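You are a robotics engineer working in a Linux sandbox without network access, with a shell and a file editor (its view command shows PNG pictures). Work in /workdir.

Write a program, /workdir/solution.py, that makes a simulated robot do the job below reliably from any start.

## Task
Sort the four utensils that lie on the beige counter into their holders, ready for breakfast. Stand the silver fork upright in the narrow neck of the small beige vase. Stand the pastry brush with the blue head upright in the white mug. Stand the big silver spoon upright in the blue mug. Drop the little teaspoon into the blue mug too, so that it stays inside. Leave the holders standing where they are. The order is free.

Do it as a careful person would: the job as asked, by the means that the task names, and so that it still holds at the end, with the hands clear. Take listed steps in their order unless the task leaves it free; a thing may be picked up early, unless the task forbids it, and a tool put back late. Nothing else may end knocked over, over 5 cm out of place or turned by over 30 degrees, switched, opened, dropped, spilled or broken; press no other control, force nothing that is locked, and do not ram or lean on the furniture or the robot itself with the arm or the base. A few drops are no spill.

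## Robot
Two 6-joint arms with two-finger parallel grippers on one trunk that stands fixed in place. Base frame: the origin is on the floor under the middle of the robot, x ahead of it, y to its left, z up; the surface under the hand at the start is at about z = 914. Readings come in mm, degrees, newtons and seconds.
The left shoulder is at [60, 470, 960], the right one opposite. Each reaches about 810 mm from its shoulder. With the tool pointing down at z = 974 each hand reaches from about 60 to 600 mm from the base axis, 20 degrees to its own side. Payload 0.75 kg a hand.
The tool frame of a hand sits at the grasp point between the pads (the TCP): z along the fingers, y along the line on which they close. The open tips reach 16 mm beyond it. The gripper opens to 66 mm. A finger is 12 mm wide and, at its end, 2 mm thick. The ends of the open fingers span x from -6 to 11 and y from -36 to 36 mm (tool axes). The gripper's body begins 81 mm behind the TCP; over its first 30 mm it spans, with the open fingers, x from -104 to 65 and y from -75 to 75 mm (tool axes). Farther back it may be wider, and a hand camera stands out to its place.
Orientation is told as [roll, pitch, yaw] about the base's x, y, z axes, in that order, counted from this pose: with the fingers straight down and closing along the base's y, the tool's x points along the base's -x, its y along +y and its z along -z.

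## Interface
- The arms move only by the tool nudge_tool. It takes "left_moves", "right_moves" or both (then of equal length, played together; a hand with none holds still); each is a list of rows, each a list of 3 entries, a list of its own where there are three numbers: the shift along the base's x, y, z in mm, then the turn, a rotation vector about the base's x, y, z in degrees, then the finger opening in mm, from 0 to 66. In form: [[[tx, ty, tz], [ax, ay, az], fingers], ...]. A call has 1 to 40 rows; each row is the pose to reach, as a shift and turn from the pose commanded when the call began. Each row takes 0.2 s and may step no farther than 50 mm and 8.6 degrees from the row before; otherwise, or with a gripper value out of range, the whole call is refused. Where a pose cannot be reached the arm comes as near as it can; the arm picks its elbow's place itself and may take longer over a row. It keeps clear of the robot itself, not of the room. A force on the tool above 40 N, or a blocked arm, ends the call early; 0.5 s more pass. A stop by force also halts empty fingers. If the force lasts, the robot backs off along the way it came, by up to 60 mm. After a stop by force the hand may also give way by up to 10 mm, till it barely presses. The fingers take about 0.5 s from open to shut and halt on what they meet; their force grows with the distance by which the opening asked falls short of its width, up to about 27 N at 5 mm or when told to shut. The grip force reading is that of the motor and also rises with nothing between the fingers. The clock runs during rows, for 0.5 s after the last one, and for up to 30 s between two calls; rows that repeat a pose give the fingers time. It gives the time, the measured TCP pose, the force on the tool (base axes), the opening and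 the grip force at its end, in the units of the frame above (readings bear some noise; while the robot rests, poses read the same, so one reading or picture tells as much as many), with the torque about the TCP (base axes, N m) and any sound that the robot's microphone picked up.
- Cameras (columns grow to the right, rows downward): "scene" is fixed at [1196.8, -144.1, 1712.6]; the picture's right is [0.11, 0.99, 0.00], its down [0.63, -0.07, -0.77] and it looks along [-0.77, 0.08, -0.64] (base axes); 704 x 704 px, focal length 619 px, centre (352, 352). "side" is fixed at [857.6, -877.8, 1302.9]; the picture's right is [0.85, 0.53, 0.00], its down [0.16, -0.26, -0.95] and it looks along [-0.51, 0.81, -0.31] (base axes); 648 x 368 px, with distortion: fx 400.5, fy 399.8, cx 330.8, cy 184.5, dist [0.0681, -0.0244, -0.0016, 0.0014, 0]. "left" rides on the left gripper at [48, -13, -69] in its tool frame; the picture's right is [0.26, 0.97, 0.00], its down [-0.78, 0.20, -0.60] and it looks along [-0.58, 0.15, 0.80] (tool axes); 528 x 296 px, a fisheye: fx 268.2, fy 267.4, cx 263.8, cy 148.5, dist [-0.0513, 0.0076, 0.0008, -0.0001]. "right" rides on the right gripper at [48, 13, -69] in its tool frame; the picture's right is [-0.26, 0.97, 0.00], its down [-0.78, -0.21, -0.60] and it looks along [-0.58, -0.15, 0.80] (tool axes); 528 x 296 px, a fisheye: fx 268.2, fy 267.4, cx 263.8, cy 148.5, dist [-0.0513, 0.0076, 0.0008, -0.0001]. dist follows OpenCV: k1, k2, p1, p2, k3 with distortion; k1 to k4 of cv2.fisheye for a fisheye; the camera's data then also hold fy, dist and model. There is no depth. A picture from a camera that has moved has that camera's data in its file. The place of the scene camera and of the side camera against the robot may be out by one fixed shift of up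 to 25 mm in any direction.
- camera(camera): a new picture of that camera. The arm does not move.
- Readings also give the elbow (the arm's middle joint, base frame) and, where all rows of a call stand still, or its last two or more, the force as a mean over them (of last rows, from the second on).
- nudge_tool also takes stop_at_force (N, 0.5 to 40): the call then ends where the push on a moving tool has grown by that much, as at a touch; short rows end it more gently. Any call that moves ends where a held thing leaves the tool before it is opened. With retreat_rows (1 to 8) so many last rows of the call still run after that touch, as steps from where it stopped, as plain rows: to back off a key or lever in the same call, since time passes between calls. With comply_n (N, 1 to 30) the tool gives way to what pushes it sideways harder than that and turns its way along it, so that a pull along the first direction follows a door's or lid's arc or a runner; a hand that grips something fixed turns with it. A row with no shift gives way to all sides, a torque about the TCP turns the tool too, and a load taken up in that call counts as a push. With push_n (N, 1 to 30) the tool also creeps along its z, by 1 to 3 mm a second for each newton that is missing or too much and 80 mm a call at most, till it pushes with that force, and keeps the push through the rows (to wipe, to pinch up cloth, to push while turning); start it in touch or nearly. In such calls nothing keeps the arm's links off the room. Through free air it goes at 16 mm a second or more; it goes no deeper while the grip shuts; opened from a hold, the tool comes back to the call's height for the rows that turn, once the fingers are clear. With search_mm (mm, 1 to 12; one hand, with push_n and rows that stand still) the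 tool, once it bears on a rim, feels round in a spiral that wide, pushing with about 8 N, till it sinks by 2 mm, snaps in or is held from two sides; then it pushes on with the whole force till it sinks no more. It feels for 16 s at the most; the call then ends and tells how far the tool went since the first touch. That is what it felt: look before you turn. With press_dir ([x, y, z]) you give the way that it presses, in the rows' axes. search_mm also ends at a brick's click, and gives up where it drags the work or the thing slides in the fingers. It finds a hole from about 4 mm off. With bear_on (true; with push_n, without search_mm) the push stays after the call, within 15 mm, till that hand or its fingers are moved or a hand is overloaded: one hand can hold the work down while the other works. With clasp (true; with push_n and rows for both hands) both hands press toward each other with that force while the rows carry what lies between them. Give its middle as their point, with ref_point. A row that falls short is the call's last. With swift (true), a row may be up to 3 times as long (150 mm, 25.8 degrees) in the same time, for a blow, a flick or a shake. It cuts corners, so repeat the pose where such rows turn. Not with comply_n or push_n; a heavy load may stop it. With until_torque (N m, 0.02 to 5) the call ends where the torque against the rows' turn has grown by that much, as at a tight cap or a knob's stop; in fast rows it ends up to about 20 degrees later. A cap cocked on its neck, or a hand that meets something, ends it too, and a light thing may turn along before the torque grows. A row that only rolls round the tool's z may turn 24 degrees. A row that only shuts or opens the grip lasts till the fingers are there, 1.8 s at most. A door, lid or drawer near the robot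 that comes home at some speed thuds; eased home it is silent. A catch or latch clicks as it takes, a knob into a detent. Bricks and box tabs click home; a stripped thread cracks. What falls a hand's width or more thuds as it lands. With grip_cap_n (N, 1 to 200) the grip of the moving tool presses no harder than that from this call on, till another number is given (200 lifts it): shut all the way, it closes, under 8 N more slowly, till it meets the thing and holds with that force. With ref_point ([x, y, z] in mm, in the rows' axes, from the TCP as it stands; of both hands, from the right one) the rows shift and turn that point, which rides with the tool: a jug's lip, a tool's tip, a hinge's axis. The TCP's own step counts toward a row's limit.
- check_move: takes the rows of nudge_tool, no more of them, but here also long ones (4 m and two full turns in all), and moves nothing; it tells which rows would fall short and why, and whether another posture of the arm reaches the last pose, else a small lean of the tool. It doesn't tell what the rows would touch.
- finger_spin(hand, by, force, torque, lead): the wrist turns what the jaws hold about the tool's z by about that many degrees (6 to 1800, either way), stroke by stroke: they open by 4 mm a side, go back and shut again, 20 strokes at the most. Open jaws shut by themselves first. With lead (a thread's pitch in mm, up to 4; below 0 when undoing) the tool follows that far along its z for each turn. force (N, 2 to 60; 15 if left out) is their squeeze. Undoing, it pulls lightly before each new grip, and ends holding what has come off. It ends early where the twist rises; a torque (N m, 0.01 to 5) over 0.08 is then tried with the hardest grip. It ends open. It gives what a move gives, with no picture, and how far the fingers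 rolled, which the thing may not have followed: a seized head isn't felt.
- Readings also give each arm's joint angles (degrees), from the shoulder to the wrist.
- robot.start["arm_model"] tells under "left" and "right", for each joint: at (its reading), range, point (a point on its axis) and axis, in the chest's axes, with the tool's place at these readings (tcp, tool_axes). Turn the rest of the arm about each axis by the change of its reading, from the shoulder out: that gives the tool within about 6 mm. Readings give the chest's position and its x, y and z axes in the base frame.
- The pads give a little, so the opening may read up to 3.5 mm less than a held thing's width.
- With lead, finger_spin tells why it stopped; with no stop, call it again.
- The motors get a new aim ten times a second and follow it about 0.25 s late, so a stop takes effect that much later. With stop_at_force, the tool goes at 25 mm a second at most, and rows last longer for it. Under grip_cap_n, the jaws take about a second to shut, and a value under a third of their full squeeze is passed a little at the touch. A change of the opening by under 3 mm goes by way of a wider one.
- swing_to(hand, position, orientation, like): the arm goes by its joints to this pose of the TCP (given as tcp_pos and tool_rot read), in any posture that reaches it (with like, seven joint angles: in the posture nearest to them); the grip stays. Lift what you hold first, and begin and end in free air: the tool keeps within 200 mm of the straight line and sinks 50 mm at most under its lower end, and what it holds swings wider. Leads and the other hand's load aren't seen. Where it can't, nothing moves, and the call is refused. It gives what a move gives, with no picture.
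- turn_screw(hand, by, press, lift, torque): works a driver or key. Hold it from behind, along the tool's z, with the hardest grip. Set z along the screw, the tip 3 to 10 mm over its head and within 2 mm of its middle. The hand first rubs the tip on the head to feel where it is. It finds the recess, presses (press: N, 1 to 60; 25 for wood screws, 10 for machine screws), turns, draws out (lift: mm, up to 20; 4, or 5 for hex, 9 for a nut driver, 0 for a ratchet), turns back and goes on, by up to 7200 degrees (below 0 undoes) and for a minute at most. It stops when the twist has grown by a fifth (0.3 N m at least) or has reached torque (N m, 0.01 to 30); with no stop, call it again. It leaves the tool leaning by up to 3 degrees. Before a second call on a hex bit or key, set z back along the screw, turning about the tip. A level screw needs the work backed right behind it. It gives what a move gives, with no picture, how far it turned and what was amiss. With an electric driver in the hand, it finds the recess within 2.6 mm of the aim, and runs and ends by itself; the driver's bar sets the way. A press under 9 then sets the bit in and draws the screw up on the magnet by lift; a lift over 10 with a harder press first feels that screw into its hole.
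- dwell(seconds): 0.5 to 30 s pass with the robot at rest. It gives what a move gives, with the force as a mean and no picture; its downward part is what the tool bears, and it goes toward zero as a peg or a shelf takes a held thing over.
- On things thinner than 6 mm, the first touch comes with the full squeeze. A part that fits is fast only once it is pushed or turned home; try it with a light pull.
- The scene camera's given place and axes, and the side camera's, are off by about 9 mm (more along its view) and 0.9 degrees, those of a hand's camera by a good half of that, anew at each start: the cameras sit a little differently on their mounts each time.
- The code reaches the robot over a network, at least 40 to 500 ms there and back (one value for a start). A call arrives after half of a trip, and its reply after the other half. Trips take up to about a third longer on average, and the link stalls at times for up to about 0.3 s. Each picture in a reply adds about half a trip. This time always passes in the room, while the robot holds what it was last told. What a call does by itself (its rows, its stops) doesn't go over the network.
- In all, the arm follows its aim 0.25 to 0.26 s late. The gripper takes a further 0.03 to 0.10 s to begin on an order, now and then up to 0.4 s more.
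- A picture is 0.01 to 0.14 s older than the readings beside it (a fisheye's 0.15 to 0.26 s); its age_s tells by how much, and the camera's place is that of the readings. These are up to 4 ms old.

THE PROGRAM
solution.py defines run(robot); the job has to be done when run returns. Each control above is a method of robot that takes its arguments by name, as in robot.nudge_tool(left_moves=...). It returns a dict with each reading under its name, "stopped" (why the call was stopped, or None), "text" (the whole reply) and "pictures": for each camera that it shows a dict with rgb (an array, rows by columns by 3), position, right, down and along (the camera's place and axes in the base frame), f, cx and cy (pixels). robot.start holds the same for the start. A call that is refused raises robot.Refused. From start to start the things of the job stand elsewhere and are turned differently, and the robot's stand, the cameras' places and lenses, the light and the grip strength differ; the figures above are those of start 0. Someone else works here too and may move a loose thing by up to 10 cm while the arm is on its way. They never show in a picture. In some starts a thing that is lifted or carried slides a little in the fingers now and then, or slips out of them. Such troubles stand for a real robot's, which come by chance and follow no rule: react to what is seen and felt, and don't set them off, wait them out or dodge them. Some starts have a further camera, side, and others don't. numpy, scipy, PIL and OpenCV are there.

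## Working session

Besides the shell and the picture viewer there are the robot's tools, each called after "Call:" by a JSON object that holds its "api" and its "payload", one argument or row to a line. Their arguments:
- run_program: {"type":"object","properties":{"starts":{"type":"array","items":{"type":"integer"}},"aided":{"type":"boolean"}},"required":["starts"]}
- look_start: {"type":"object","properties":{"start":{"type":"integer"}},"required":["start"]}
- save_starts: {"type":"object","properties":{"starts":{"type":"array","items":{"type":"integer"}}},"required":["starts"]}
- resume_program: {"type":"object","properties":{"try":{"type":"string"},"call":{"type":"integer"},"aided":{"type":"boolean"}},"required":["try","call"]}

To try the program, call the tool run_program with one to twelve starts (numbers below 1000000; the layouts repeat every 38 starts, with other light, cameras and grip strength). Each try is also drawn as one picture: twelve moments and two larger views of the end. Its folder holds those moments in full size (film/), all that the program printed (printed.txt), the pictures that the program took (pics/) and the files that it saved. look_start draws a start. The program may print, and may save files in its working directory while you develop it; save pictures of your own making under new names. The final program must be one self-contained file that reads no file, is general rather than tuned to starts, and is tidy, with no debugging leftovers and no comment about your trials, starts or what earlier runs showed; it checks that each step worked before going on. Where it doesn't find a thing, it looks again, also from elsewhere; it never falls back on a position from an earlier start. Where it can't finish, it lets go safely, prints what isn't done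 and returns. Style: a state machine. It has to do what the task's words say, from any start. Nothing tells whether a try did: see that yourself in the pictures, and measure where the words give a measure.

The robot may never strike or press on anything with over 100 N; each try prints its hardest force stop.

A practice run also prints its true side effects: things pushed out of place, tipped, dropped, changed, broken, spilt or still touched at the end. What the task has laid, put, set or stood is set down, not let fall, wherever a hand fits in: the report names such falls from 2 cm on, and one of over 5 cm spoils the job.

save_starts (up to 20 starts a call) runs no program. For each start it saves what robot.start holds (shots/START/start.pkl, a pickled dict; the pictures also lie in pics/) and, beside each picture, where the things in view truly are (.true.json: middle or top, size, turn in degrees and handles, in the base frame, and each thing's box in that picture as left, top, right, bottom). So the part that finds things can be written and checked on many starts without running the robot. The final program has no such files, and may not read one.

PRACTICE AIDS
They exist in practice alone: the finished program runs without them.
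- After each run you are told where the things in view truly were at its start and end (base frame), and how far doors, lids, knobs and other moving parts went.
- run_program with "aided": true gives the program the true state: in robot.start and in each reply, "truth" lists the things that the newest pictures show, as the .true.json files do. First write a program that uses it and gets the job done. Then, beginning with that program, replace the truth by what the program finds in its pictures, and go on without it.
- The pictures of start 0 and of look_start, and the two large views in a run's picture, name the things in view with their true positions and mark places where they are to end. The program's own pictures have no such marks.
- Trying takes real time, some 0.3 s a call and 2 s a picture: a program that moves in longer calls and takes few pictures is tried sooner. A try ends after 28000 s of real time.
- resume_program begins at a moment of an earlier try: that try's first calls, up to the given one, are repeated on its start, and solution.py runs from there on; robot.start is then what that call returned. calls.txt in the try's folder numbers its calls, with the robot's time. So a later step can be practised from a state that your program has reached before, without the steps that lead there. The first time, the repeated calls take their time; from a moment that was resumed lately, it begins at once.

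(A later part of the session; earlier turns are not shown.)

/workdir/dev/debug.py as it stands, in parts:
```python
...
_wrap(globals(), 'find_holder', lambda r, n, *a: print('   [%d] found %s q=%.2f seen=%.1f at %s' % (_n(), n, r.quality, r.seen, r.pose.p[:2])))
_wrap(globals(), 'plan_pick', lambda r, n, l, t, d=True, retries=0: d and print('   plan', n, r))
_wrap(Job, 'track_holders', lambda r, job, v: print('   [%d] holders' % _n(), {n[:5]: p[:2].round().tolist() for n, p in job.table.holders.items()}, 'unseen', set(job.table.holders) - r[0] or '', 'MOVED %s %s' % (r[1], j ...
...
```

```bash
cd /workdir && cat src/g_job.py
```

```text
# ------------------------------------------------------------------- the job

SURVEY = np.array([[46, 30, 38, -59, 96, -147], [25, 28, 37, 45, 66, 78], [38, 11, 62, 10, 47, 131],
                   [-1, 9, 56, 41, 87, 94], [9, -14, 107, 60, 59, 117]], float)
MIRROR = np.array([-1, 1, 1, -1, 1, -1])
CLEAR_HOLDER, CLEAR_LYING, CLEAR_HELD, CLEAR_STANDING = 0.32, 0.44, 0.25, 0.3
FAMILIAR = 0.72  # a thing that is where it was expected need only be this part as clear
LEEWAY = 5.0  # a plan is kept while it oversteps its margins by less than this
MOST_VISITS, MOST_SEARCHES = 15, 4


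class Job:
    """A state machine: each state is a method that returns the next state."""

    def __init__(self, robot):
        self.body, self.table = Body(robot), Table()
        self.name = self.hand = self.held = self.option = None
        self.visits, self.searches, self.misses, self.reviewed = Counter(), Counter(), 0, False
        self.stances = {name: all_stances(name)[:, 0] for name in UTENSILS}
        self.unseen, self.tumbled, self.abandoned = set(), set(), set()

    def run(self):
        state = self.survey
        while state:
            self.visits[state.__name__, self.name] += 1
            stuck = self.visits[state.__name__, self.name] > MOST_VISITS
            if stuck and state not in (self.choose, self.inspect, self.search):
                state = self.give_up
            try:
                state = state()
            except Halted as reason:
                print(f"Interrupted in {state.__name__}: {reason}")
                state = self.recover

    # ---- moving

    def obstacles(self, hand):
        other = [self.body.balls(OTHER[hand])]
        if self.held is not None and hand != self.hand:
            other.append(placed(self.body.tool(self.hand) @ self.held, UTENSILS[self.name].balls))
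        return self.table.obstacles(robot=other)

    def travel(self, hand, goal):
        on_tool, edge = hand_balls(max(self.body.width(hand), self.body.arms[hand].opening)), 0.0
        if self.held is not None and hand == self.hand:
            on_tool = np.concatenate([on_tool, placed(self.held, UTENSILS[self.name].balls)])
            edge = self.table.edge + 80
        for _ in range(3):
            way = plan_path(hand, self.body.joints(hand), goal, on_tool, self.obstacles(hand), edge)
            if way is not None:
                return self.body.glide({hand: way})
        raise Halted("no clear way")

    def go_home(self, *hands):
        for hand in hands:
            if abs(self.body.joints(hand) - HOME).max() > 8:
                self.travel(hand, HOME)

    def look_at(self, hand, targets, dislike):
        """Bring a free hand's camera to where it sees the targets; False if there is no such place."""
        self.body.arms[hand].opening = WIDE
        camera = self.body.calibration.camera_on_tool(hand)
        goal = plan_look(hand, camera, targets, self.obstacles(hand), dislike)
        if goal is not None:
            self.travel(hand, goal)
        return goal is not None

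    def look_from_side(self, hand, targets, across):
        """Bring a free hand's camera to see the targets from a little above, and at a slant to a direction."""
        self.look_at(hand, targets, lambda outward, distance: ((distance - 250) / 150) ** 2
                     + ((abs(outward @ across) - 0.75) / 0.3) ** 2 + ((outward[:, 2] - 0.35) / 0.3) ** 2)

    # ---- seeing

    def around(self, place, reach, step):
        return Chart(step, (max(place[0] - reach, self.table.edge + 15), place[1] - reach), place[:2] + reach)

    def whole_counter(self, step):
        return Chart(step, (self.table.edge + 15, -750.0), (930.0, 750.0))

    def place(self, name):
        """Where the utensil's holder stands."""
        return self.table.holders[UTENSILS[name].holder]

    def not_standing(self):
        """The utensils that haven't been seen to stand in their holders."""
        return [name for name in UTENSILS if name not in self.table.standing or name in self.unseen]

    def note_holder(self, name, place, views):
        """Record where a holder stands; True if that is news."""
        table, before = self.table, self.table.holders.get(name)
        table.holders[name] = place
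        for utensil in table.standing:
            if UTENSILS[utensil].holder == name and before is not None:
                table.standing[utensil] = table.standing[utensil].shifted(place - before)
        moved = before is None or norm(place - before) > 12
        if moved and HOLDERS[name] is MUG:
            table.handles[name] = find_handle(views, place, table.solids())
        return moved

    def track_holders(self, views):
        """Bring the holders' places up to date; gives the names of those seen and of those that moved."""
        seen, moved = set(), set()
        for name, place in list(self.table.holders.items()):
            solids, least = self.table.solids(name), FAMILIAR * CLEAR_HOLDER
            found = fit_holder(name, views, place[:2], solids)
            if found.quality < CLEAR_HOLDER and found.seen > 0.4:
                elsewhere = find_holder(name, views, self.around(place, 170, 2.0), solids)
                if elsewhere.quality > CLEAR_HOLDER and self.table.has_room(name, elsewhere.pose.p):
                    found = elsewhere
            if found.quality > least and found.seen > 0.4:
                seen.add(name)
                if self.note_holder(name, found.pose.p, views):
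                    moved.add(name)
        return seen, moved

    def find_missing(self, views):
        table = self.table
        for name in HOLDERS:
            if name not in table.holders:
                found = find_holder(name, views, self.whole_counter(2.0), table.solids())
                if found.quality > CLEAR_HOLDER and table.has_room(name, found.pose.p):
                    self.note_holder(name, found.pose.p, views)
        names = [name for name in self.not_standing() if name not in table.lying]
        if names:
            found = find_lying(names, views, self.whole_counter(3.0), table.solids(), table.lying, self.tumbled)
            for name in names:
                if found[name].quality > CLEAR_LYING and found[name].seen > 0.7:
                    table.lying[name] = found[name].pose

    def see_lying(self, views):
        """Measure the utensil where it was last seen; tells how clearly it is there."""
        name, lying = self.name, self.table.lying[self.name]
        roll = nearest_rest(UTENSILS[name], lying.R)
        found = fit_lying(name, views, place_of(name, lying), self.table.solids(), roll)
        if found.quality > FAMILIAR * CLEAR_LYING:
            self.table.lying[self.name] = found.pose
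        return found.quality

    def see_held(self, views):
        """Measure how the utensil sits in the fingers now; False if it isn't seen."""
        name, tool, favour = self.name, self.body.tool(self.hand), {0: 0.08}
        if (self.body.width(self.hand) < 1.4 * UTENSILS[name].thickness) == (abs(self.held.R[1, 1]) > 0.7):
            favour = {0: 0.0, -90: 0.0, 90: 0.0}
        if self.visits["grasp", name] > 1:
            favour[180] = 0.0
        place, solids = self.place(name), self.table.solids(UTENSILS[name].holder)
        fits = {roll: fit_held(name, views, tool, rolled(name, self.held, roll), place, solids) for roll in favour}
        found = fits[max(fits, key=lambda roll: fits[roll].quality + favour[roll])]
        if found.quality > CLEAR_HELD:
            self.held = found.pose
        return found.quality > CLEAR_HELD

    def see_standing(self, name, views):
        """Note whether the utensil stands in its holder, unless the views don't tell."""
        solids = self.table.solids(name, UTENSILS[name].holder)
        found = fit_standing(name, views, self.place(name), solids, self.stances[name])
        if found.seen > 0.4 and found.quality > CLEAR_STANDING:
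            self.table.standing[name], self.stances[name] = found.pose, found.values
            self.table.lying.pop(name, None)
            self.unseen.discard(name)
        elif found.seen > 0.4 and found.quality < FAMILIAR * CLEAR_STANDING:
            self.unseen.add(name)

    # ---- states

    def survey(self):
        """Look at the counter from several postures, which also calibrates arms and cameras."""
        body = self.body
        views = [body.view(camera, body.robot.start["pictures"][camera]) for camera in ("scene", *HANDS)]
        self.table.edge = counter_edge(views[0])
        body.calibration.set_reference(views.pop(0))
        for right, left in zip(SURVEY, np.roll(SURVEY, 2, 0) * MIRROR):
            body.glide({"right": right[None], "left": left[None]})
            views += body.look(*HANDS)
        body.glide({hand: HOME[None] for hand in HANDS})
        views += body.look("scene")
        body.learn(views)
        self.table.edge = counter_edge(views[-1])
        self.find_missing(views)
        return self.choose

    def choose(self):
        """Look for what is missing, or take the next utensil that can be picked."""
        table, self.name = self.table, None
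        left = [name for name in self.not_standing() if name not in self.abandoned]
        missing = {shape.holder for shape in UTENSILS.values()} - set(table.holders) | set(left) - set(table.lying)
        if any(self.searches[name] < MOST_SEARCHES for name in missing):
            self.tumbled.update(name for name in missing if self.searches[name])
            self.searches.update(missing)
            return self.inspect if self.unseen else self.search
        for name in left:
            if name in table.lying and UTENSILS[name].holder in table.holders:
                pick = plan_pick(name, table.lying[name], table, retries=max(0, self.visits["approach", name] - 1))
                if pick.cost < NEVER:
                    self.name, self.hand, self.option = name, pick.hand, pick.option
                    return self.approach
        return self.report if self.reviewed else self.review

    def inspect(self):
        """Look from the side at each utensil that should stand in its holder but wasn't seen there."""
        self.go_home(*HANDS)
        for name, hand in itertools.product(sorted(self.unseen), HANDS):
            if name in self.unseen:
                shape, pose = UTENSILS[name], self.table.standing[name]
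                self.look_from_side(hand, pose.apply(shape.spine(shape.length * np.array([0.75, 1.0]))), pose.R[:, 2])
                views = self.body.look("scene", hand)
                self.track_holders(views)
                self.see_standing(name, views)
                self.go_home(hand)
        return self.search if self.unseen else self.choose

    def search(self):
        """Look over the counter from new places for whatever isn't found."""
        self.go_home(*HANDS)
        views = self.body.look("scene")
        for hand in HANDS:
            for y in (40.0, 330.0):
                spot = on_counter(CHANCES.normal([520.0, y * SIDE[hand]], 50.0))
                if self.look_at(hand, spot[None], lambda outward, far: abs(far - 400) / 100 - 3 * outward[:, 2]):
                    views += self.body.look(hand)
            self.go_home(hand)
        self.body.learn(views)
        self.track_holders(views)
        self.find_missing(views)
        return self.choose

    def take(self, hand, pose):
        """Note that the hand has shut on the utensil, which was at this pose; the pads centre it."""
        held = self.body.tool(hand).inverse() @ pose
        self.hand, self.held = hand, held.shifted(between_pads(self.name, held) * [0, -1, 0])

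    def pick_pose(self):
        return pick_poses(self.name, self.table.lying[self.name], self.option[:, None])[0]

    def approach(self):
        """Hover over the utensil and make sure that it and the holders are still where they were."""
        body, table, name, hand = self.body, self.table, self.name, self.hand
        self.reviewed = False
        self.go_home(OTHER[hand])
        body.arms[hand].opening = AJAR
        self.travel(hand, inverse(hand, above(hand, self.pick_pose(), 80.0)))
        views = body.look("scene", hand)
        body.learn(views)
        _, moved = self.track_holders(views)
        before, quality = table.lying[name], self.see_lying(views)
        others = {other: pose for other, pose in table.lying.items() if other != name}
        nearby = self.around(place_of(name, before), 220, 3.0)
        found = find_lying([name], views, nearby, table.solids(), others, self.tumbled)[name]
        if found.quality > max(CLEAR_LYING, quality + 0.05):
            table.lying[name] = found.pose
        elif quality < FAMILIAR * CLEAR_LYING:
            del table.lying[name]
            return self.choose
        cost = pick_costs(hand, name, table.lying[name], self.option[:, None], table.obstacles(name), LEEWAY)[1][0]
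        if moved or cost >= NEVER or norm(table.lying[name].p - before.p) > 15:
            return self.choose
        return self.grasp

    def grasp(self):
        """Look once more from just above, go down astride the utensil, shut and lift."""
        body, table, name, hand = self.body, self.table, self.name, self.hand
        body.reach(hand, above(hand, self.pick_pose(), 28.0), 4.0, 2)
        views, planned = body.look("scene", hand), self.pick_pose()
        there, pose = self.see_lying(views) > FAMILIAR * CLEAR_LYING, self.pick_pose()
        if not there or norm(pose.p - planned.p) > 15 or self.track_holders(views[:1])[1]:
            body.reach(hand, above(hand, planned, 80.0), 10.0, 2)
            return self.approach
        body.arms[hand].opening = 2 * float(UTENSILS[name].half_width(self.option[0])) + 20
        body.touch_down(hand, pose, 2.2 + abs(self.option[2]) / 8)
        body.grip(hand, 0.0)
        self.tumbled.add(name)
        if not body.holds(hand):
            body.grip(hand, AJAR)
            body.reach(hand, above(hand, pose, 80.0), 10.0, 2)
            return self.approach
        self.take(hand, table.lying.pop(name))
        table.standing.pop(name, None)
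        self.unseen.discard(name)
        self.searches[name] = 0
        body.reach(hand, above(hand, pose, 30.0), 10.0, 1)
        body.reach(hand, above(hand, pose, 80.0), 10.0, 2)
        return self.route

    def route(self):
        """Decide how the utensil in the fingers gets to its holder."""
        name, hand = self.name, self.hand
        if not self.body.holds(hand):
            return self.recover
        if name in self.abandoned:
            return self.set_down
        stances = all_stances(name)
        cost = stand_costs(hand, name, self.table, self.held, stances)
        if cost.min() < NEVER:
            postures = inverse(hand, stand_poses(name, self.place(name), self.held, stances)[0])
            self.stances[name] = stances[:, np.argmin(cost + abs(postures - self.body.joints(hand)).sum(1) / 1500)]
            return self.carry
        if self.held.inverse().p[0] < UTENSILS[name].neck - 38:
            return self.hand_over
        return self.set_down

    def hand_over(self):
        """Pass the utensil in the air to the other hand, which takes it by the neck."""
        body, name, giver, taker = self.body, self.name, self.hand, OTHER[self.hand]
        shape = UTENSILS[name]
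        plan = plan_handover(giver, name, self.held, self.table, body.joints(giver))
        if plan is None:
            return self.set_down
        giving, grip = plan
        self.travel(giver, inverse(giver, giving))
        body.arms[taker].opening = AJAR

        def taking():
            return body.tool(giver) @ self.held @ grip.inverse()

        self.travel(taker, inverse(taker, withdrawn(taking(), 70.0)))
        for distance in (70.0, 30.0):
            body.reach(taker, withdrawn(taking(), distance), 4.0, 2)
            if not self.see_held(body.look("scene", taker)) or self.held.inverse().p[0] > shape.neck - 28:
                body.reach(taker, withdrawn(taking(), 70.0), 10.0, 1)
                return self.set_down
        for _ in range(3):
            body.reach(taker, taking(), 2.5, 3)
            body.relax(taker)
            body.grip(taker, 0.0)
            if body.width(taker) < 2 * shape.half_width(shape.neck) + 2.0:
                break
            body.grip(taker, AJAR)
            self.held = self.held.shifted(-6 * self.held.R[:, 0])
        if not body.holds(taker):
            body.grip(taker, AJAR)
            body.reach(taker, withdrawn(taking(), 70.0), 10.0, 1)
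            return self.set_down
        body.relax(giver)
        self.take(taker, body.tool(giver) @ self.held)
        body.grip(giver, AJAR)
        body.reach(giver, withdrawn(body.tool(giver), 70.0), 10.0, 1)
        self.go_home(giver)
        return self.route

    def set_down(self):
        """Lay the utensil on a free spot, to pick it anew."""
        body, name, hand = self.body, self.name, self.hand
        self.go_home(OTHER[hand])
        pose, lying = plan_set_down(hand, name, self.held, self.table)
        self.travel(hand, inverse(hand, above(hand, pose, 80.0)))
        body.touch_down(hand, pose)
        body.relax(hand)
        body.grip(hand, AJAR)
        self.table.lying[name], self.held = lying, None
        body.reach(hand, above(hand, pose, 80.0), 10.0, 2)
        return self.choose

    def stand_pose(self, rise):
        """The tool's pose with the utensil's foot so far over the holder's floor."""
        return stand_poses(self.name, self.place(self.name), self.held, self.stances[self.name][:, None], rise)[0][0]

    def carry(self):
        """Bring the utensil upright over its holder."""
        name, hand = self.name, self.hand
        self.go_home(OTHER[hand])
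        goals = [inverse(hand, self.stand_pose(hover_rise(name) + extra)) for extra in (45.0, 30.0, 15.0, 0.0)]
        self.travel(hand, next((goal for goal in goals if strain(goal) < NEVER), goals[-1]))
        return self.watch

    def watch(self):
        """Bring the other hand's camera to where it sees the utensil and the holder's mouth."""
        tool = self.body.tool(self.hand)
        foot = tool.point(self.held.p)
        self.look_from_side(OTHER[self.hand], np.array([foot - 50 * UP, foot, tool.p + 25 * UP]), tool.R[:, 1])
        return self.aim

    def sight_line_up(self):
        """Look at utensil and holder; True if both are seen."""
        views = self.body.look("scene", OTHER[self.hand])
        seen, _ = self.track_holders(views)
        return self.see_held(views) and UTENSILS[self.name].holder in seen

    def off_line(self, rise):
        """How far the tool is beside or turned from where it should be, with the stance eased if need be."""
        changes = choices((0, -6, 6), (0, -2, 3), (0, -12, 12), (0,))
        stances = self.stances[self.name][:, None] + changes
        cost = stand_costs(self.hand, self.name, self.table, self.held, stances, LEEWAY) + 2 * (changes != 0).sum(0)
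        if cost.min() >= NEVER:
            return NEVER
        self.stances[self.name] = stances[:, cost.argmin()]
        wanted, tool = self.stand_pose(rise), self.body.tool(self.hand)
        return max(norm((wanted.p - tool.p)[:2]), 1.5 * norm(turn_vector(wanted.R @ tool.R.T)))

    def aim(self):
        """Line the utensil's foot up with the holder's mouth."""
        body, top = self.body, hover_rise(self.name)
        if not body.holds(self.hand):
            return self.recover
        if not self.sight_line_up():
            self.misses += 1
            return self.watch if self.misses % 3 else self.set_down
        if self.off_line(top) > 45:
            return self.route
        body.reach(self.hand, self.stand_pose(top), 4.0, 3)
        return self.lower

    def lower(self):
        """Go down into the holder, and check on the way that the foot is inside."""
        body, hand, top = self.body, self.hand, hover_rise(self.name)
        stages = ((top - 15, 3.0, True), (top - 17, 3.0, False), (top - 45, 4.0, False), (30.0, 3.0, True))
        for rise, tolerance, check in stages:
            body.reach(hand, self.stand_pose(rise), tolerance, 3)
            if check and (not self.sight_line_up() and rise > 30 or self.off_line(rise) > 16):
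                body.reach(hand, body.tool(hand).shifted((top - rise) * UP), 10.0, 2)
                return self.aim
        body.touch_down(hand, self.stand_pose(0.0))
        return self.release

    def release(self):
        """Let the utensil settle between barely parted fingers, then open them and back off."""
        body, name, hand = self.body, self.name, self.hand
        self.table.standing[name], self.held = leaning(name, self.place(name), self.stances[name]), None
        self.unseen.add(name)
        body.relax(hand)
        body.grip(hand, body.width(hand) + 6.0)
        body.grip(hand, AJAR)
        body.reach(hand, backed_off(body.tool(hand), 50.0), 10.0, 2)
        return self.verify

    def verify(self):
        """See that the utensil stands in its holder."""
        views = self.body.look("scene", *HANDS)
        self.track_holders(views)
        self.see_standing(self.name, views)
        return self.choose

    def foot_over_holder(self):
        """How high the held utensil's foot is over its holder's rim; infinite if it is beside the holder."""
        holder = HOLDERS[UTENSILS[self.name].holder]
        foot = self.body.tool(self.hand).point(self.held.p) - self.place(self.name)
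        return foot[2] - holder.height if norm(foot[:2]) < holder.radius else np.inf

    def recover(self):
        """After a stop or a slip: get clear, and go on with the utensil if it is still in the fingers."""
        body = self.body
        if self.held is not None:
            body.grip(self.hand, 0.0)
            height = self.foot_over_holder()
            if not body.holds(self.hand):
                if height < 80:
                    return self.release
                self.held = None
            elif height < 15:
                body.reach(self.hand, body.tool(self.hand).shifted((20 - height) * UP), 10.0, 2)
        for hand in HANDS:
            if self.held is None or hand != self.hand:
                body.grip(hand, AJAR)
            tool = body.tool(hand)
            if headroom(placed(tool, hand_balls(AJAR))) < 60:
                body.reach(hand, above(hand, tool, 60.0), 15.0, 1)
        if self.held is not None:
            return self.route
        return self.choose if self.table.holders else self.survey

    def give_up(self):
        """Leave what has failed too often; a utensil in the fingers is laid on the counter."""
        if self.name is None or self.name in self.abandoned:
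            return self.report
        self.abandoned.add(self.name)
        self.visits.clear()
        return self.choose if self.held is None else self.set_down

    def review(self):
        """With both hands clear, see that everything still stands in its holder."""
        self.go_home(*HANDS)
        views = self.body.look("scene", *HANDS)
        self.track_holders(views)
        for name in self.table.standing:
            self.see_standing(name, views)
        self.reviewed = True
        return self.choose

    def report(self):
        for name in self.not_standing():
            print(f"Not done: the {name} is not seen in the {UTENSILS[name].holder}.")


def run(robot):
    Job(robot).run()
```

```bash
cd /workdir && mkdir -p tmp/src_wip && cp src/*.py tmp/src_wip/ && cp dev/debug.py tmp/debug_wip.py && cp tmp/src_013/*.py src/ && grep -n "retries" dev/debug.py; sed -i 's/retries=0/whim=0/' dev/debug.py; cat build.sh; ./build.sh final; cmp solution.py tmp/final_013.py && echo "rebuild identical"; cat tmp/show.sh; cat tmp/seq.py | head -50
```

```text
71:_wrap(globals(), 'plan_pick', lambda r, n, l, t, d=True, retries=0: d and print('   plan', n, r))
#!/bin/bash
cd /workdir
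cat src/[a-z]_*.py > solution.py
[ "$1" = final ] || cat dev/debug.py $1 >> solution.py
python -c "import ast;ast.parse(open('solution.py').read())" && wc -l solution.py
1889 solution.py
rebuild identical
#!/bin/bash
# show.sh run from to
python - "$@" <<'P'
import sys,re
run=sys.argv[1]; a=int(sys.argv[2]) if len(sys.argv)>2 else 0; b=int(sys.argv[3]) if len(sys.argv)>3 else 9999
n=0
import os
f=f'/workdir/runs/{run}/debug.txt'
for l in open(f if os.path.exists(f) else f'/workdir/runs/{run}/printed.txt'):
    m=re.match(r'\s*\[(\d+)\]',l)
    if m: n=int(m.group(1))
    if a<=n<=b:
        l=l.rstrip().replace('np.float64','').replace('.0,',',').replace('.0]',']')
        if 'holders {' in l and 'MOVED' not in l:
            u=l.split('unseen')[1].strip()
            if not u: continue
            l='   [%d] unseen %s'%(n,u)
        l=re.sub(r' +',' ',l); l=re.sub(r' real=\d+ cpu=\d+','',l)
        print(l[:200])
P
import sys,re; sys.path.insert(0,'/workdir/tmp')
from lib import *
AB=dict(survey='',choose='',search='SEARCH',approach='a',grasp='g',route='',hand_over='H',set_down='SETDOWN',carry='c',watch='w',aim='m',lower='l',release='r',verify='',recover='RECOVER',report='',review='',give_up='GIVEUP')
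for run in sys.argv[1:]:
    L=load(run); out=''; cur=None; tilt={}
    for n,name,k,r in L:
        if name=='state':
            if k['name'] and k['name']!=cur: cur=k['name']; out+=' |%s@%d '%(cur[:2],n)
            a=AB.get(k['state'],k['state']); out+=a if len(a)<2 else ' %s@%d '%(a,n)
        for t in r.get('truth') or []:
            if t['name'] in('fork','pastry brush','spoon','teaspoon'): tilt[t['name'][:2]]=90-abs(t['tilt'])
    print(run[9:],out.replace('agcwmlr','ok').replace('agHcwmlr','okH'),' leans',[tilt.get(k) for k in('fo','pa','sp','te')])
```

Call:
{"api": "run_program", "payload": {
  "starts": [228,231,234,237,240,243,246,249,252,255,258,261]
}}

```text
start 228: the program ran to its end; ended at 437 s after 196 calls; force stops 0; side effects: none; picture: runs/015_start228/film.png
truly, at the start (base frame, mm): spoon middle [590.0, 141.0, 923.0], turned 172.0 degrees; mug middle [430.0, 31.0, 961.0], turned 27.0 degrees; fork middle [513.0, -432.0, 925.0], turned 77.0 degrees; small vase middle [688.0, -122.0, 959.0], turned -78.0 degrees; pastry brush middle [571.0, -205.0, 920.0], turned -179.0 degrees; mug middle [552.0, -118.0, 961.0], turned 3.0 degrees; teaspoon middle [459.0, 263.0, 921.0], turned 40.0 degrees
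truly, at the end (base frame, mm): spoon middle [425.0, 51.0, 1014.0], turned -116.0 degrees; mug middle [430.0, 31.0, 961.0], turned 27.0 degrees; fork middle [677.0, -139.0, 1012.0], turned -134.0 degrees; small vase middle [688.0, -122.0, 959.0], turned -78.0 degrees; pastry brush middle [516.0, -144.0, 1009.0], turned -108.0 degrees; mug middle [552.0, -118.0, 961.0], turned 3.0 degrees; teaspoon middle [388.0, 13.0, 989.0], turned 21.0 degrees; cutlery drawer middle [486.0, 422.0, 751.0], slid to 0.0 (shut 0.0, open 380.0)
truly, parts that move: dial turns from 0 (shut) to 355 (open) degrees: 0 at the start, 0 to 0 on the way, 0 at the end; utensil drawer slides from 0 (shut) to 380 (open) mm: 0 at the start, 0 to 0 on the way, 0 at the end; cutlery drawer slides from 0 (shut) to 380 (open) mm: 0 at the start, 0 to 0 on the way, 0 at the end

start 231: the program ran to its end; ended at 439 s after 189 calls; force stops 0; side effects: none; picture: runs/015_start231/film.png
truly, at the start (base frame, mm): spoon middle [583.0, 214.0, 923.0], turned 101.0 degrees; mug middle [407.0, 141.0, 961.0], turned 122.0 degrees; fork middle [430.0, -285.0, 925.0], turned -179.0 degrees; small vase middle [580.0, 58.0, 959.0], turned -95.0 degrees; pastry brush middle [513.0, -177.0, 920.0], turned -156.0 degrees; mug middle [438.0, -20.0, 961.0], turned -18.0 degrees; teaspoon middle [337.0, 328.0, 921.0], turned -28.0 degrees
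truly, at the end (base frame, mm): spoon middle [387.0, 126.0, 1013.0], turned 0.0 degrees; mug middle [407.0, 141.0, 961.0], turned 123.0 degrees; fork middle [569.0, 42.0, 1014.0], turned -126.0 degrees; small vase middle [580.0, 58.0, 959.0], turned -95.0 degrees; pastry brush middle [413.0, 18.0, 1023.0], turned 101.0 degrees; mug middle [438.0, -20.0, 961.0], turned -18.0 degrees; teaspoon middle [433.0, 105.0, 988.0], turned 118.0 degrees; cutlery drawer middle [486.0, 472.0, 751.0], slid to 0.0 (shut 0.0, open 380.0)
truly, parts that move: dial turns from 0 (shut) to 355 (open) degrees: 0 at the start, 0 to 0 on the way, 0 at the end; utensil drawer slides from 0 (shut) to 380 (open) mm: 0 at the start, 0 to 0 on the way, 0 at the end; cutlery drawer slides from 0 (shut) to 380 (open) mm: 0 at the start, 0 to 0 on the way, 0 at the end

start 234: the program ran to its end; ended at 428 s after 184 calls; force stops 0; side effects: none; picture: runs/015_start234/film.png
truly, at the start (base frame, mm): spoon middle [450.0, 183.0, 923.0], turned 0.0 degrees; mug middle [425.0, 104.0, 961.0], turned -173.0 degrees; fork middle [368.0, -300.0, 925.0], turned 87.0 degrees; small vase middle [536.0, -53.0, 959.0], turned -50.0 degrees; pastry brush middle [458.0, -292.0, 920.0], turned 80.0 degrees; mug middle [364.0, -25.0, 961.0], turned -147.0 degrees; teaspoon middle [406.0, 293.0, 921.0], turned 53.0 degrees
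truly, at the end (base frame, mm): spoon middle [454.0, 134.0, 1014.0], turned -102.0 degrees; mug middle [425.0, 104.0, 961.0], turned -173.0 degrees; fork middle [535.0, -72.0, 1008.0], turned -91.0 degrees; small vase middle [536.0, -53.0, 959.0], turned -50.0 degrees; pastry brush middle [391.0, -47.0, 1022.0], turned -71.0 degrees; mug middle [364.0, -25.0, 961.0], turned -147.0 degrees; teaspoon middle [416.0, 100.0, 988.0], turned 6.0 degrees
truly, parts that move: dial turns from 0 (shut) to 355 (open) degrees: 0 at the start, 0 to 0 on the way, 0 at the end; utensil drawer slides from 0 (shut) to 380 (open) mm: 0 at the start, 0 to 0 on the way, 0 at the end; cutlery drawer slides from 0 (shut) to 380 (open) mm: 0 at the start, 0 to 0 on the way, 0 at the end

start 237: the program ran to its end; ended at 515 s after 196 calls; force stops 0; side effects: none; picture: runs/015_start237/film.png
truly, at the start (base frame, mm): spoon middle [604.0, 272.0, 923.0], turned 6.0 degrees; mug middle [515.0, 147.0, 961.0], turned 172.0 degrees; fork middle [557.0, -291.0, 925.0], turned 61.0 degrees; small vase middle [674.0, 134.0, 959.0], turned -59.0 degrees; pastry brush middle [457.0, -51.0, 920.0], turned 174.0 degrees; mug middle [541.0, 40.0, 961.0], turned 180.0 degrees; teaspoon middle [606.0, 470.0, 921.0], turned 28.0 degrees; towel drawer middle [436.0, -443.0, 751.0], slid to 0.0 (shut 0.0, open 380.0)
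truly, at the end (base frame, mm): spoon middle [532.0, 175.0, 1013.0], turned -87.0 degrees; mug middle [515.0, 147.0, 961.0], turned 172.0 degrees; fork middle [668.0, 149.0, 1010.0], turned 112.0 degrees; small vase middle [674.0, 134.0, 959.0], turned -59.0 degrees; pastry brush middle [554.0, 7.0, 1023.0], turned -97.0 degrees; mug middle [541.0, 40.0, 961.0], turned -180.0 degrees; teaspoon middle [510.0, 127.0, 989.0], turned 31.0 degrees
truly, parts that move: towel drawer slides from 0 (shut) to 380 (open) mm: 0 at the start, 0 to 0 on the way, 0 at the end; dial turns from 0 (shut) to 355 (open) degrees: 0 at the start, 0 to 0 on the way, 0 at the end

start 240: the program ran to its end; ended at 439 s after 186 calls; force stops 0; side effects: none; picture: runs/015_start240/film.png
truly, at the start (base frame, mm): spoon middle [501.0, 164.0, 923.0], turned 0.0 degrees; mug middle [363.0, 74.0, 961.0], turned -170.0 degrees; fork middle [488.0, -375.0, 925.0], turned -85.0 degrees; small vase middle [520.0, 15.0, 959.0], turned 109.0 degrees; pastry brush middle [393.0, -201.0, 920.0], turned 25.0 degrees; mug middle [394.0, -45.0, 961.0], turned -163.0 degrees; teaspoon middle [482.0, 300.0, 921.0], turned -144.0 degrees
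truly, at the end (base frame, mm): spoon middle [394.0, 104.0, 1013.0], turned -116.0 degrees; mug middle [363.0, 74.0, 961.0], turned -170.0 degrees; fork middle [520.0, -4.0, 1013.0], turned -90.0 degrees; small vase middle [520.0, 15.0, 959.0], turned 109.0 degrees; pastry brush middle [426.0, -70.0, 1023.0], turned -67.0 degrees; mug middle [394.0, -45.0, 961.0], turned -163.0 degrees; teaspoon middle [357.0, 62.0, 988.0], turned 31.0 degrees
truly, parts that move: dial turns from 0 (shut) to 355 (open) degrees: 0 at the start, 0 to 0 on the way, 0 at the end; utensil drawer slides from 0 (shut) to 380 (open) mm: 0 at the start, 0 to 0 on the way, 0 at the end; cutlery drawer slides from 0 (shut) to 380 (open) mm: 0 at the start, 0 to 0 on the way, 0 at the end

start 243: the program ran to its end; ended at 487 s after 208 calls; force stops 0; side effects: none; picture: runs/015_start243/film.png
truly, at the start (base frame, mm): spoon middle [543.0, 187.0, 923.0], turned 162.0 degrees; mug middle [366.0, 130.0, 961.0], turned 69.0 degrees; fork middle [576.0, -278.0, 925.0], turned -107.0 degrees; small vase middle [555.0, 27.0, 959.0], turned -37.0 degrees; pastry brush middle [413.0, -224.0, 920.0], turned 14.0 degrees; mug middle [410.0, -87.0, 961.0], turned 172.0 degrees; teaspoon middle [463.0, 351.0, 921.0], turned -55.0 degrees
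truly, at the end (base frame, mm): spoon middle [331.0, 120.0, 1013.0], turned -11.0 degrees; mug middle [366.0, 130.0, 961.0], turned 69.0 degrees; fork middle [536.0, 24.0, 1008.0], turned -166.0 degrees; small vase middle [555.0, 27.0, 959.0], turned -37.0 degrees; pastry brush middle [435.0, -122.0, 1023.0], turned -77.0 degrees; mug middle [410.0, -87.0, 961.0], turned 172.0 degrees; teaspoon middle [379.0, 133.0, 988.0], turned -128.0 degrees
truly, parts that move: dial turns from 0 (shut) to 355 (open) degrees: 0 at the start, 0 to 0 on the way, 0 at the end; utensil drawer slides from 0 (shut) to 380 (open) mm: 0 at the start, 0 to 0 on the way, 0 at the end; cutlery drawer slides from 0 (shut) to 380 (open) mm: 0 at the start, 0 to 0 on the way, 0 at the end
Interrupted in grasp: stopped in row 9 (right hand): the held thing left the tool; the commanded pose is now the measured one

start 246: the program ran to its end; ended at 469 s after 190 calls; force stops 0; side effects: none; picture: runs/015_start246/film.png
truly, at the start (base frame, mm): spoon middle [414.0, 192.0, 923.0], turned -175.0 degrees; mug middle [520.0, 101.0, 961.0], turned -13.0 degrees; fork middle [509.0, -311.0, 925.0], turned 130.0 degrees; small vase middle [604.0, -13.0, 959.0], turned -7.0 degrees; pastry brush middle [624.0, -151.0, 920.0], turned -162.0 degrees; mug middle [388.0, -119.0, 961.0], turned -124.0 degrees; teaspoon middle [551.0, 335.0, 921.0], turned 133.0 degrees
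truly, at the end (base frame, mm): spoon middle [478.0, 87.0, 1014.0], turned 31.0 degrees; mug middle [520.0, 101.0, 961.0], turned -13.0 degrees; fork middle [596.0, -30.0, 1008.0], turned -111.0 degrees; small vase middle [604.0, -13.0, 959.0], turned -7.0 degrees; pastry brush middle [383.0, -75.0, 1023.0], turned 118.0 degrees; mug middle [388.0, -119.0, 961.0], turned -124.0 degrees; teaspoon middle [514.0, 131.0, 988.0], turned -112.0 degrees
truly, parts that move: dial turns from 0 (shut) to 355 (open) degrees: 0 at the start, 0 to 0 on the way, 0 at the end

start 249: the program ran to its end; ended at 393 s after 175 calls; force stops 0; side effects: none; picture: runs/015_start249/film.png
truly, at the start (base frame, mm): spoon middle [447.0, 184.0, 923.0], turned -2.0 degrees; mug middle [426.0, 67.0, 961.0], turned -172.0 degrees; fork middle [341.0, -300.0, 925.0], turned -130.0 degrees; small vase middle [652.0, -94.0, 959.0], turned 93.0 degrees; pastry brush middle [450.0, -171.0, 920.0], turned 0.0 degrees; mug middle [485.0, -69.0, 961.0], turned 122.0 degrees; teaspoon middle [452.0, 276.0, 921.0], turned -29.0 degrees
truly, at the end (base frame, mm): spoon middle [439.0, 100.0, 1014.0], turned -80.0 degrees; mug middle [426.0, 67.0, 961.0], turned -172.0 degrees; fork middle [643.0, -111.0, 1008.0], turned -118.0 degrees; small vase middle [652.0, -94.0, 959.0], turned 93.0 degrees; pastry brush middle [463.0, -72.0, 1023.0], turned 157.0 degrees; mug middle [485.0, -69.0, 961.0], turned 122.0 degrees; teaspoon middle [450.0, 44.0, 989.0], turned 88.0 degrees
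truly, parts that move: dial turns from 0 (shut) to 355 (open) degrees: 0 at the start, 0 to 0 on the way, 0 at the end; utensil drawer slides from 0 (shut) to 380 (open) mm: 0 at the start, 0 to 0 on the way, 0 at the end; cutlery drawer slides from 0 (shut) to 380 (open) mm: 0 at the start, 0 to 0 on the way, 0 at the end

start 252: the program ran to its end; ended at 697 s after 280 calls; force stops 0; side effects: none; picture: runs/015_start252/film.png
truly, at the start (base frame, mm): spoon middle [642.0, 69.0, 923.0], turned 173.0 degrees; mug middle [459.0, 29.0, 961.0], turned 129.0 degrees; fork middle [623.0, -398.0, 925.0], turned -125.0 degrees; small vase middle [670.0, -139.0, 959.0], turned 123.0 degrees; pastry brush middle [511.0, -261.0, 920.0], turned -5.0 degrees; mug middle [405.0, -159.0, 961.0], turned -154.0 degrees; teaspoon middle [605.0, 185.0, 921.0], turned 137.0 degrees
truly, at the end (base frame, mm): spoon middle [498.0, 27.0, 1014.0], turned -169.0 degrees; mug middle [459.0, 29.0, 961.0], turned 129.0 degrees; fork middle [664.0, -157.0, 1008.0], turned -109.0 degrees; small vase middle [670.0, -139.0, 959.0], turned 123.0 degrees; pastry brush middle [432.0, -183.0, 1023.0], turned -72.0 degrees; mug middle [405.0, -159.0, 961.0], turned -154.0 degrees; teaspoon middle [441.0, 9.0, 989.0], turned 5.0 degrees
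truly, parts that move: dial turns from 0 (shut) to 355 (open) degrees: 0 at the start, 0 to 0 on the way, 0 at the end; utensil drawer slides from 0 (shut) to 380 (open) mm: 0 at the start, 0 to 0 on the way, 0 at the end
Interrupted in grasp: stopped in row 9 (right hand): the held thing left the tool; the commanded pose is now the measured one
Interrupted in grasp: stopped in row 6 (right hand): the held thing left the tool; the commanded pose is now the measured one

start 255: the program ran to its end; ended at 430 s after 189 calls; force stops 0; side effects: none; picture: runs/015_start255/film.png
truly, at the start (base frame, mm): spoon middle [469.0, 214.0, 923.0], turned 177.0 degrees; mug middle [621.0, -16.0, 961.0], turned -12.0 degrees; fork middle [555.0, -419.0, 925.0], turned 132.0 degrees; small vase middle [680.0, -118.0, 959.0], turned -105.0 degrees; pastry brush middle [384.0, -285.0, 920.0], turned -94.0 degrees; mug middle [407.0, -37.0, 961.0], turned 21.0 degrees; teaspoon middle [624.0, 187.0, 921.0], turned 89.0 degrees
truly, at the end (base frame, mm): spoon middle [594.0, 17.0, 1014.0], turned -72.0 degrees; mug middle [621.0, -16.0, 961.0], turned -12.0 degrees; fork middle [671.0, -134.0, 1008.0], turned -123.0 degrees; small vase middle [680.0, -118.0, 959.0], turned -105.0 degrees; pastry brush middle [357.0, -43.0, 1024.0], turned -174.0 degrees; mug middle [407.0, -37.0, 961.0], turned 21.0 degrees; teaspoon middle [593.0, -36.0, 988.0], turned 64.0 degrees
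truly, parts that move: dial turns from 0 (shut) to 355 (open) degrees: 0 at the start, 0 to 0 on the way, 0 at the end

start 258: the program ran to its end; ended at 391 s after 178 calls; force stops 0; side effects: none; picture: runs/015_start258/film.png
truly, at the start (base frame, mm): spoon middle [355.0, 97.0, 923.0], turned -179.0 degrees; mug middle [412.0, 21.0, 961.0], turned 180.0 degrees; fork middle [462.0, -336.0, 925.0], turned 65.0 degrees; small vase middle [590.0, -42.0, 959.0], turned -162.0 degrees; pastry brush middle [477.0, -195.0, 920.0], turned 171.0 degrees; mug middle [391.0, -83.0, 961.0], turned 173.0 degrees; teaspoon middle [592.0, 208.0, 921.0], turned 50.0 degrees
truly, at the end (base frame, mm): spoon middle [428.0, 51.0, 1014.0], turned -90.0 degrees; mug middle [412.0, 21.0, 961.0], turned 180.0 degrees; fork middle [587.0, -61.0, 1008.0], turned -101.0 degrees; small vase middle [590.0, -42.0, 959.0], turned -162.0 degrees; pastry brush middle [415.0, -118.0, 1013.0], turned -80.0 degrees; mug middle [391.0, -83.0, 961.0], turned 173.0 degrees; teaspoon middle [417.0, -2.0, 989.0], turned 54.0 degrees; towel drawer middle [486.0, -393.0, 751.0], slid to 0.0 (shut 0.0, open 380.0)
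truly, parts that move: dial turns from 0 (shut) to 355 (open) degrees: 0 at the start, 0 to 0 on the way, 0 at the end; utensil drawer slides from 0 (shut) to 380 (open) mm: 0 at the start, 0 to 0 on the way, 0 at the end; towel drawer slides from 0 (shut) to 380 (open) mm: 0 at the start, 0 to 0 on the way, 0 at the end

start 261: the program ran to its end; ended at 459 s after 189 calls; force stops 0; side effects: none; picture: runs/015_start261/film.png
truly, at the start (base frame, mm): spoon middle [460.0, 221.0, 923.0], turned -1.0 degrees; mug middle [419.0, 54.0, 961.0], turned -15.0 degrees; fork middle [422.0, -300.0, 925.0], turned -174.0 degrees; small vase middle [639.0, 64.0, 959.0], turned 18.0 degrees; pastry brush middle [450.0, -194.0, 920.0], turned 0.0 degrees; mug middle [394.0, -77.0, 961.0], turned 27.0 degrees; teaspoon middle [532.0, 330.0, 921.0], turned -39.0 degrees; towel drawer middle [486.0, -493.0, 751.0], slid to 0.0 (shut 0.0, open 380.0)
truly, at the end (base frame, mm): spoon middle [411.0, 88.0, 1014.0], turned -106.0 degrees; mug middle [419.0, 54.0, 961.0], turned -15.0 degrees; fork middle [626.0, 50.0, 1008.0], turned -134.0 degrees; small vase middle [639.0, 64.0, 959.0], turned 18.0 degrees; pastry brush middle [391.0, -116.0, 1023.0], turned -67.0 degrees; mug middle [394.0, -77.0, 961.0], turned 27.0 degrees; teaspoon middle [379.0, 42.0, 988.0], turned 27.0 degrees; cutlery drawer middle [486.0, 522.0, 751.0], slid to 0.0 (shut 0.0, open 380.0); towel drawer middle [486.0, -493.0, 751.0], slid to 0.0 (shut 0.0, open 380.0)
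truly, parts that move: towel drawer slides from 0 (shut) to 380 (open) mm: 0 at the start, 0 to 0 on the way, 0 at the end; dial turns from 0 (shut) to 355 (open) degrees: 0 at the start, 0 to 0 on the way, 0 at the end; utensil drawer slides from 0 (shut) to 380 (open) mm: 0 at the start, 0 to 0 on the way, 0 at the end; cutlery drawer slides from 0 (shut) to 380 (open) mm: 0 at the start, 0 to 0 on the way, 0 at the end
```

View /workdir/runs/015_start228/film.png

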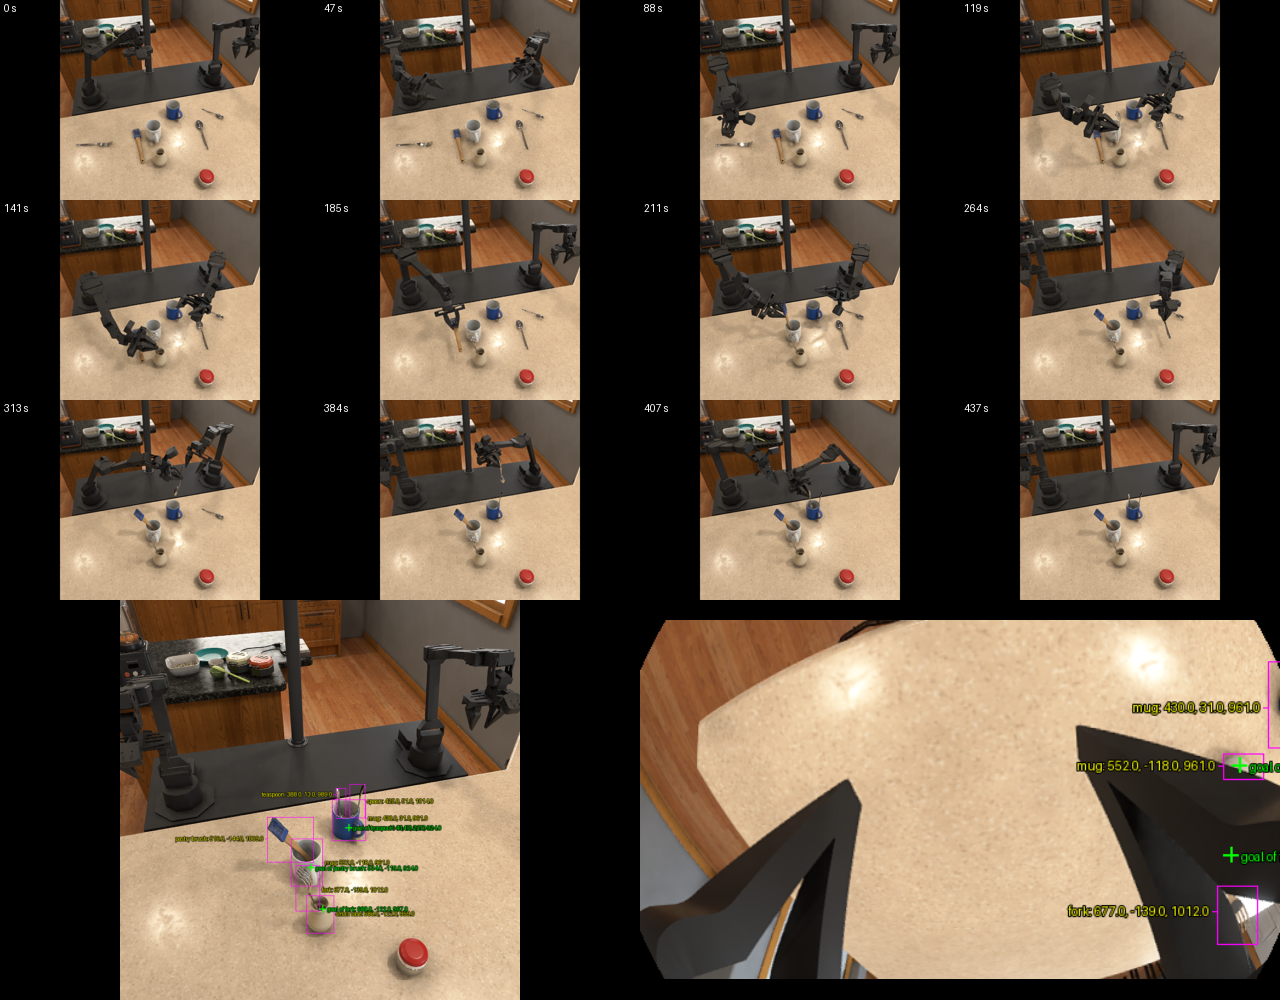

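```bash
cd /workdir && ls runs/015_start228 runs/015_start228/film && ls runs/015_start228/pics | tr '\n' ' ' && cat tmp/pics.py && cat src/a_geom.py | sed -n 1,400p | grep -n "class\|^def " ; ls src
```

```text
runs/015_start228:
calls.txt
film
film.png
pics
printed.txt
solution.py

runs/015_start228/film:
00_0s.png
01_47s.png
02_88s.png
03_119s.png
04_141s.png
05_185s.png
06_211s.png
07_264s.png
08_313s.png
09_384s.png
10_407s.png
11_437s.png
000_left.json 000_left.png 000_right.json 000_right.png 000_scene.json 000_scene.png 000_side.json 000_side.png 004_left.json 004_left.png 005_right.json 005_right.png 009_left.json 009_left.png 010_right.json 010_right.png 016_left.json 016_left.png 017_right.json 017_right.png 021_left.json 021_left.png 022_right.json 022_right.png 025_left.json 025_left.png 026_right.json 026_right.png 029_scene.json 029_scene.png 032_scene.json 032_scene.png 033_right.json 033_right.png 036_scene.json 036_scene.png 037_right.json 037_right.png 049_scene.json 049_scene.png 050_left.json 050_left.png 056_scene.json 056_scene.png 057_left.json 057_left.png 060_scene.json 060_scene.png 061_left.json 061_left.png 073_scene.json 073_scene.png 074_left.json 074_left.png 075_right.json 075_right.png 079_scene.json 079_scene.png 080_right.json 080_right.png 082_scene.json 082_scene.png 083_right.json 083_right.png 094_scene.json 094_scene.png 095_left.json 095_left.png 098_scene.json 098_scene.png 099_left.json 099_left.png 103_scene.json 103_scene.png 104_left.json 104_left.png 114_scene.json 114_scene.png 115_left.json 115_left.png 116_right.json 116_right.png 120_scene.json 120_scene.png 121_left.json 121_left.png 123_scene.json 123_scene.png 124_left.json 124_left.png 136_scene.json 136_scene.png 137_right.json 137_right.png 139_scene.json 139_scene.png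 140_right.json 140_right.png 151_scene.json 151_scene.png 152_left.json 152_left.png 155_scene.json 155_scene.png 156_left.json 156_left.png 161_scene.json 161_scene.png 162_left.json 162_left.png 170_scene.json 170_scene.png 171_left.json 171_left.png 172_right.json 172_right.png 175_scene.json 175_scene.png 176_left.json 176_left.png 178_scene.json 178_scene.png 179_left.json 179_left.png 190_scene.json 190_scene.png 191_right.json 191_right.png 196_scene.json 196_scene.png 197_right.json 197_right.png 202_scene.json 202_scene.png 203_right.json 203_right.png 212_scene.json 212_scene.png 213_left.json 213_left.png 214_right.json 214_right.png 217_scene.json 217_scene.png 218_left.json 218_left.png 219_right.json 219_right.png import sys; sys.path.insert(0,'/workdir/tmp')
from lib import *
# pics.py cols scale run:call,call ...
cols=int(sys.argv[1]); S=float(sys.argv[2]); ims=[]; labs=[]
for a in sys.argv[3:]:
    run,calls=a.split(':'); calls=[int(c) for c in calls.split(',')]
    L=load(run)
    for n,name,k,r in L:
        if name=='camera' and n in calls:
            c=k['camera']; im=np.ascontiguousarray(rgb_of(r['pictures'][c])[...,::-1])
            if c=='scene':
                T=things(L[0][3]['truth']) if L[0][3].get('truth') else None
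                v=View(c,{**r['pictures'][c],'rgb':im}); u=v.project(np.array([480.,0,1020])).astype(int)
                x0=int(np.clip(u[0]-264,0,im.shape[1]-528)); y0=int(np.clip(u[1]-148,0,im.shape[0]-296)); im=im[y0:y0+296,x0:x0+528]
            ims.append(im); labs.append(f'{run} {n} {c}')
mont(ims,'/workdir/tmp/m.png',cols,S,labels=labs)
6:The class Job at the end is the state machine.
10:from dataclasses import dataclass, field, replace
29:def sind(a):
33:def cosd(a):
37:def norm(v):
41:def unit(v):
46:def wrap(a):
50:def heading(a):
56:def bearing(v):
60:def about(axis, a):
72:def choices(*options):
77:def turn(vector):
81:def turn_vector(matrix):
85:def frame(z, x_hint):
92:class Pose:
136:def arm_joints(hand, q):
144:def forward(hand, q):
150:def inverse(hand, pose):
170:def read_pose(reply, hand):
177:class View:
218:def hit_level(pose, rays, height=COUNTER):
223:def sample(image, pixels, how=cv2.INTER_LINEAR):
232:def blur(image, sigma):
236:def grow(mask, radius):
241:class Chart:
a_geom.py
b_calib.py
c_shapes.py
d_sight.py
e_plan.py
f_body.py
g_job.py
```

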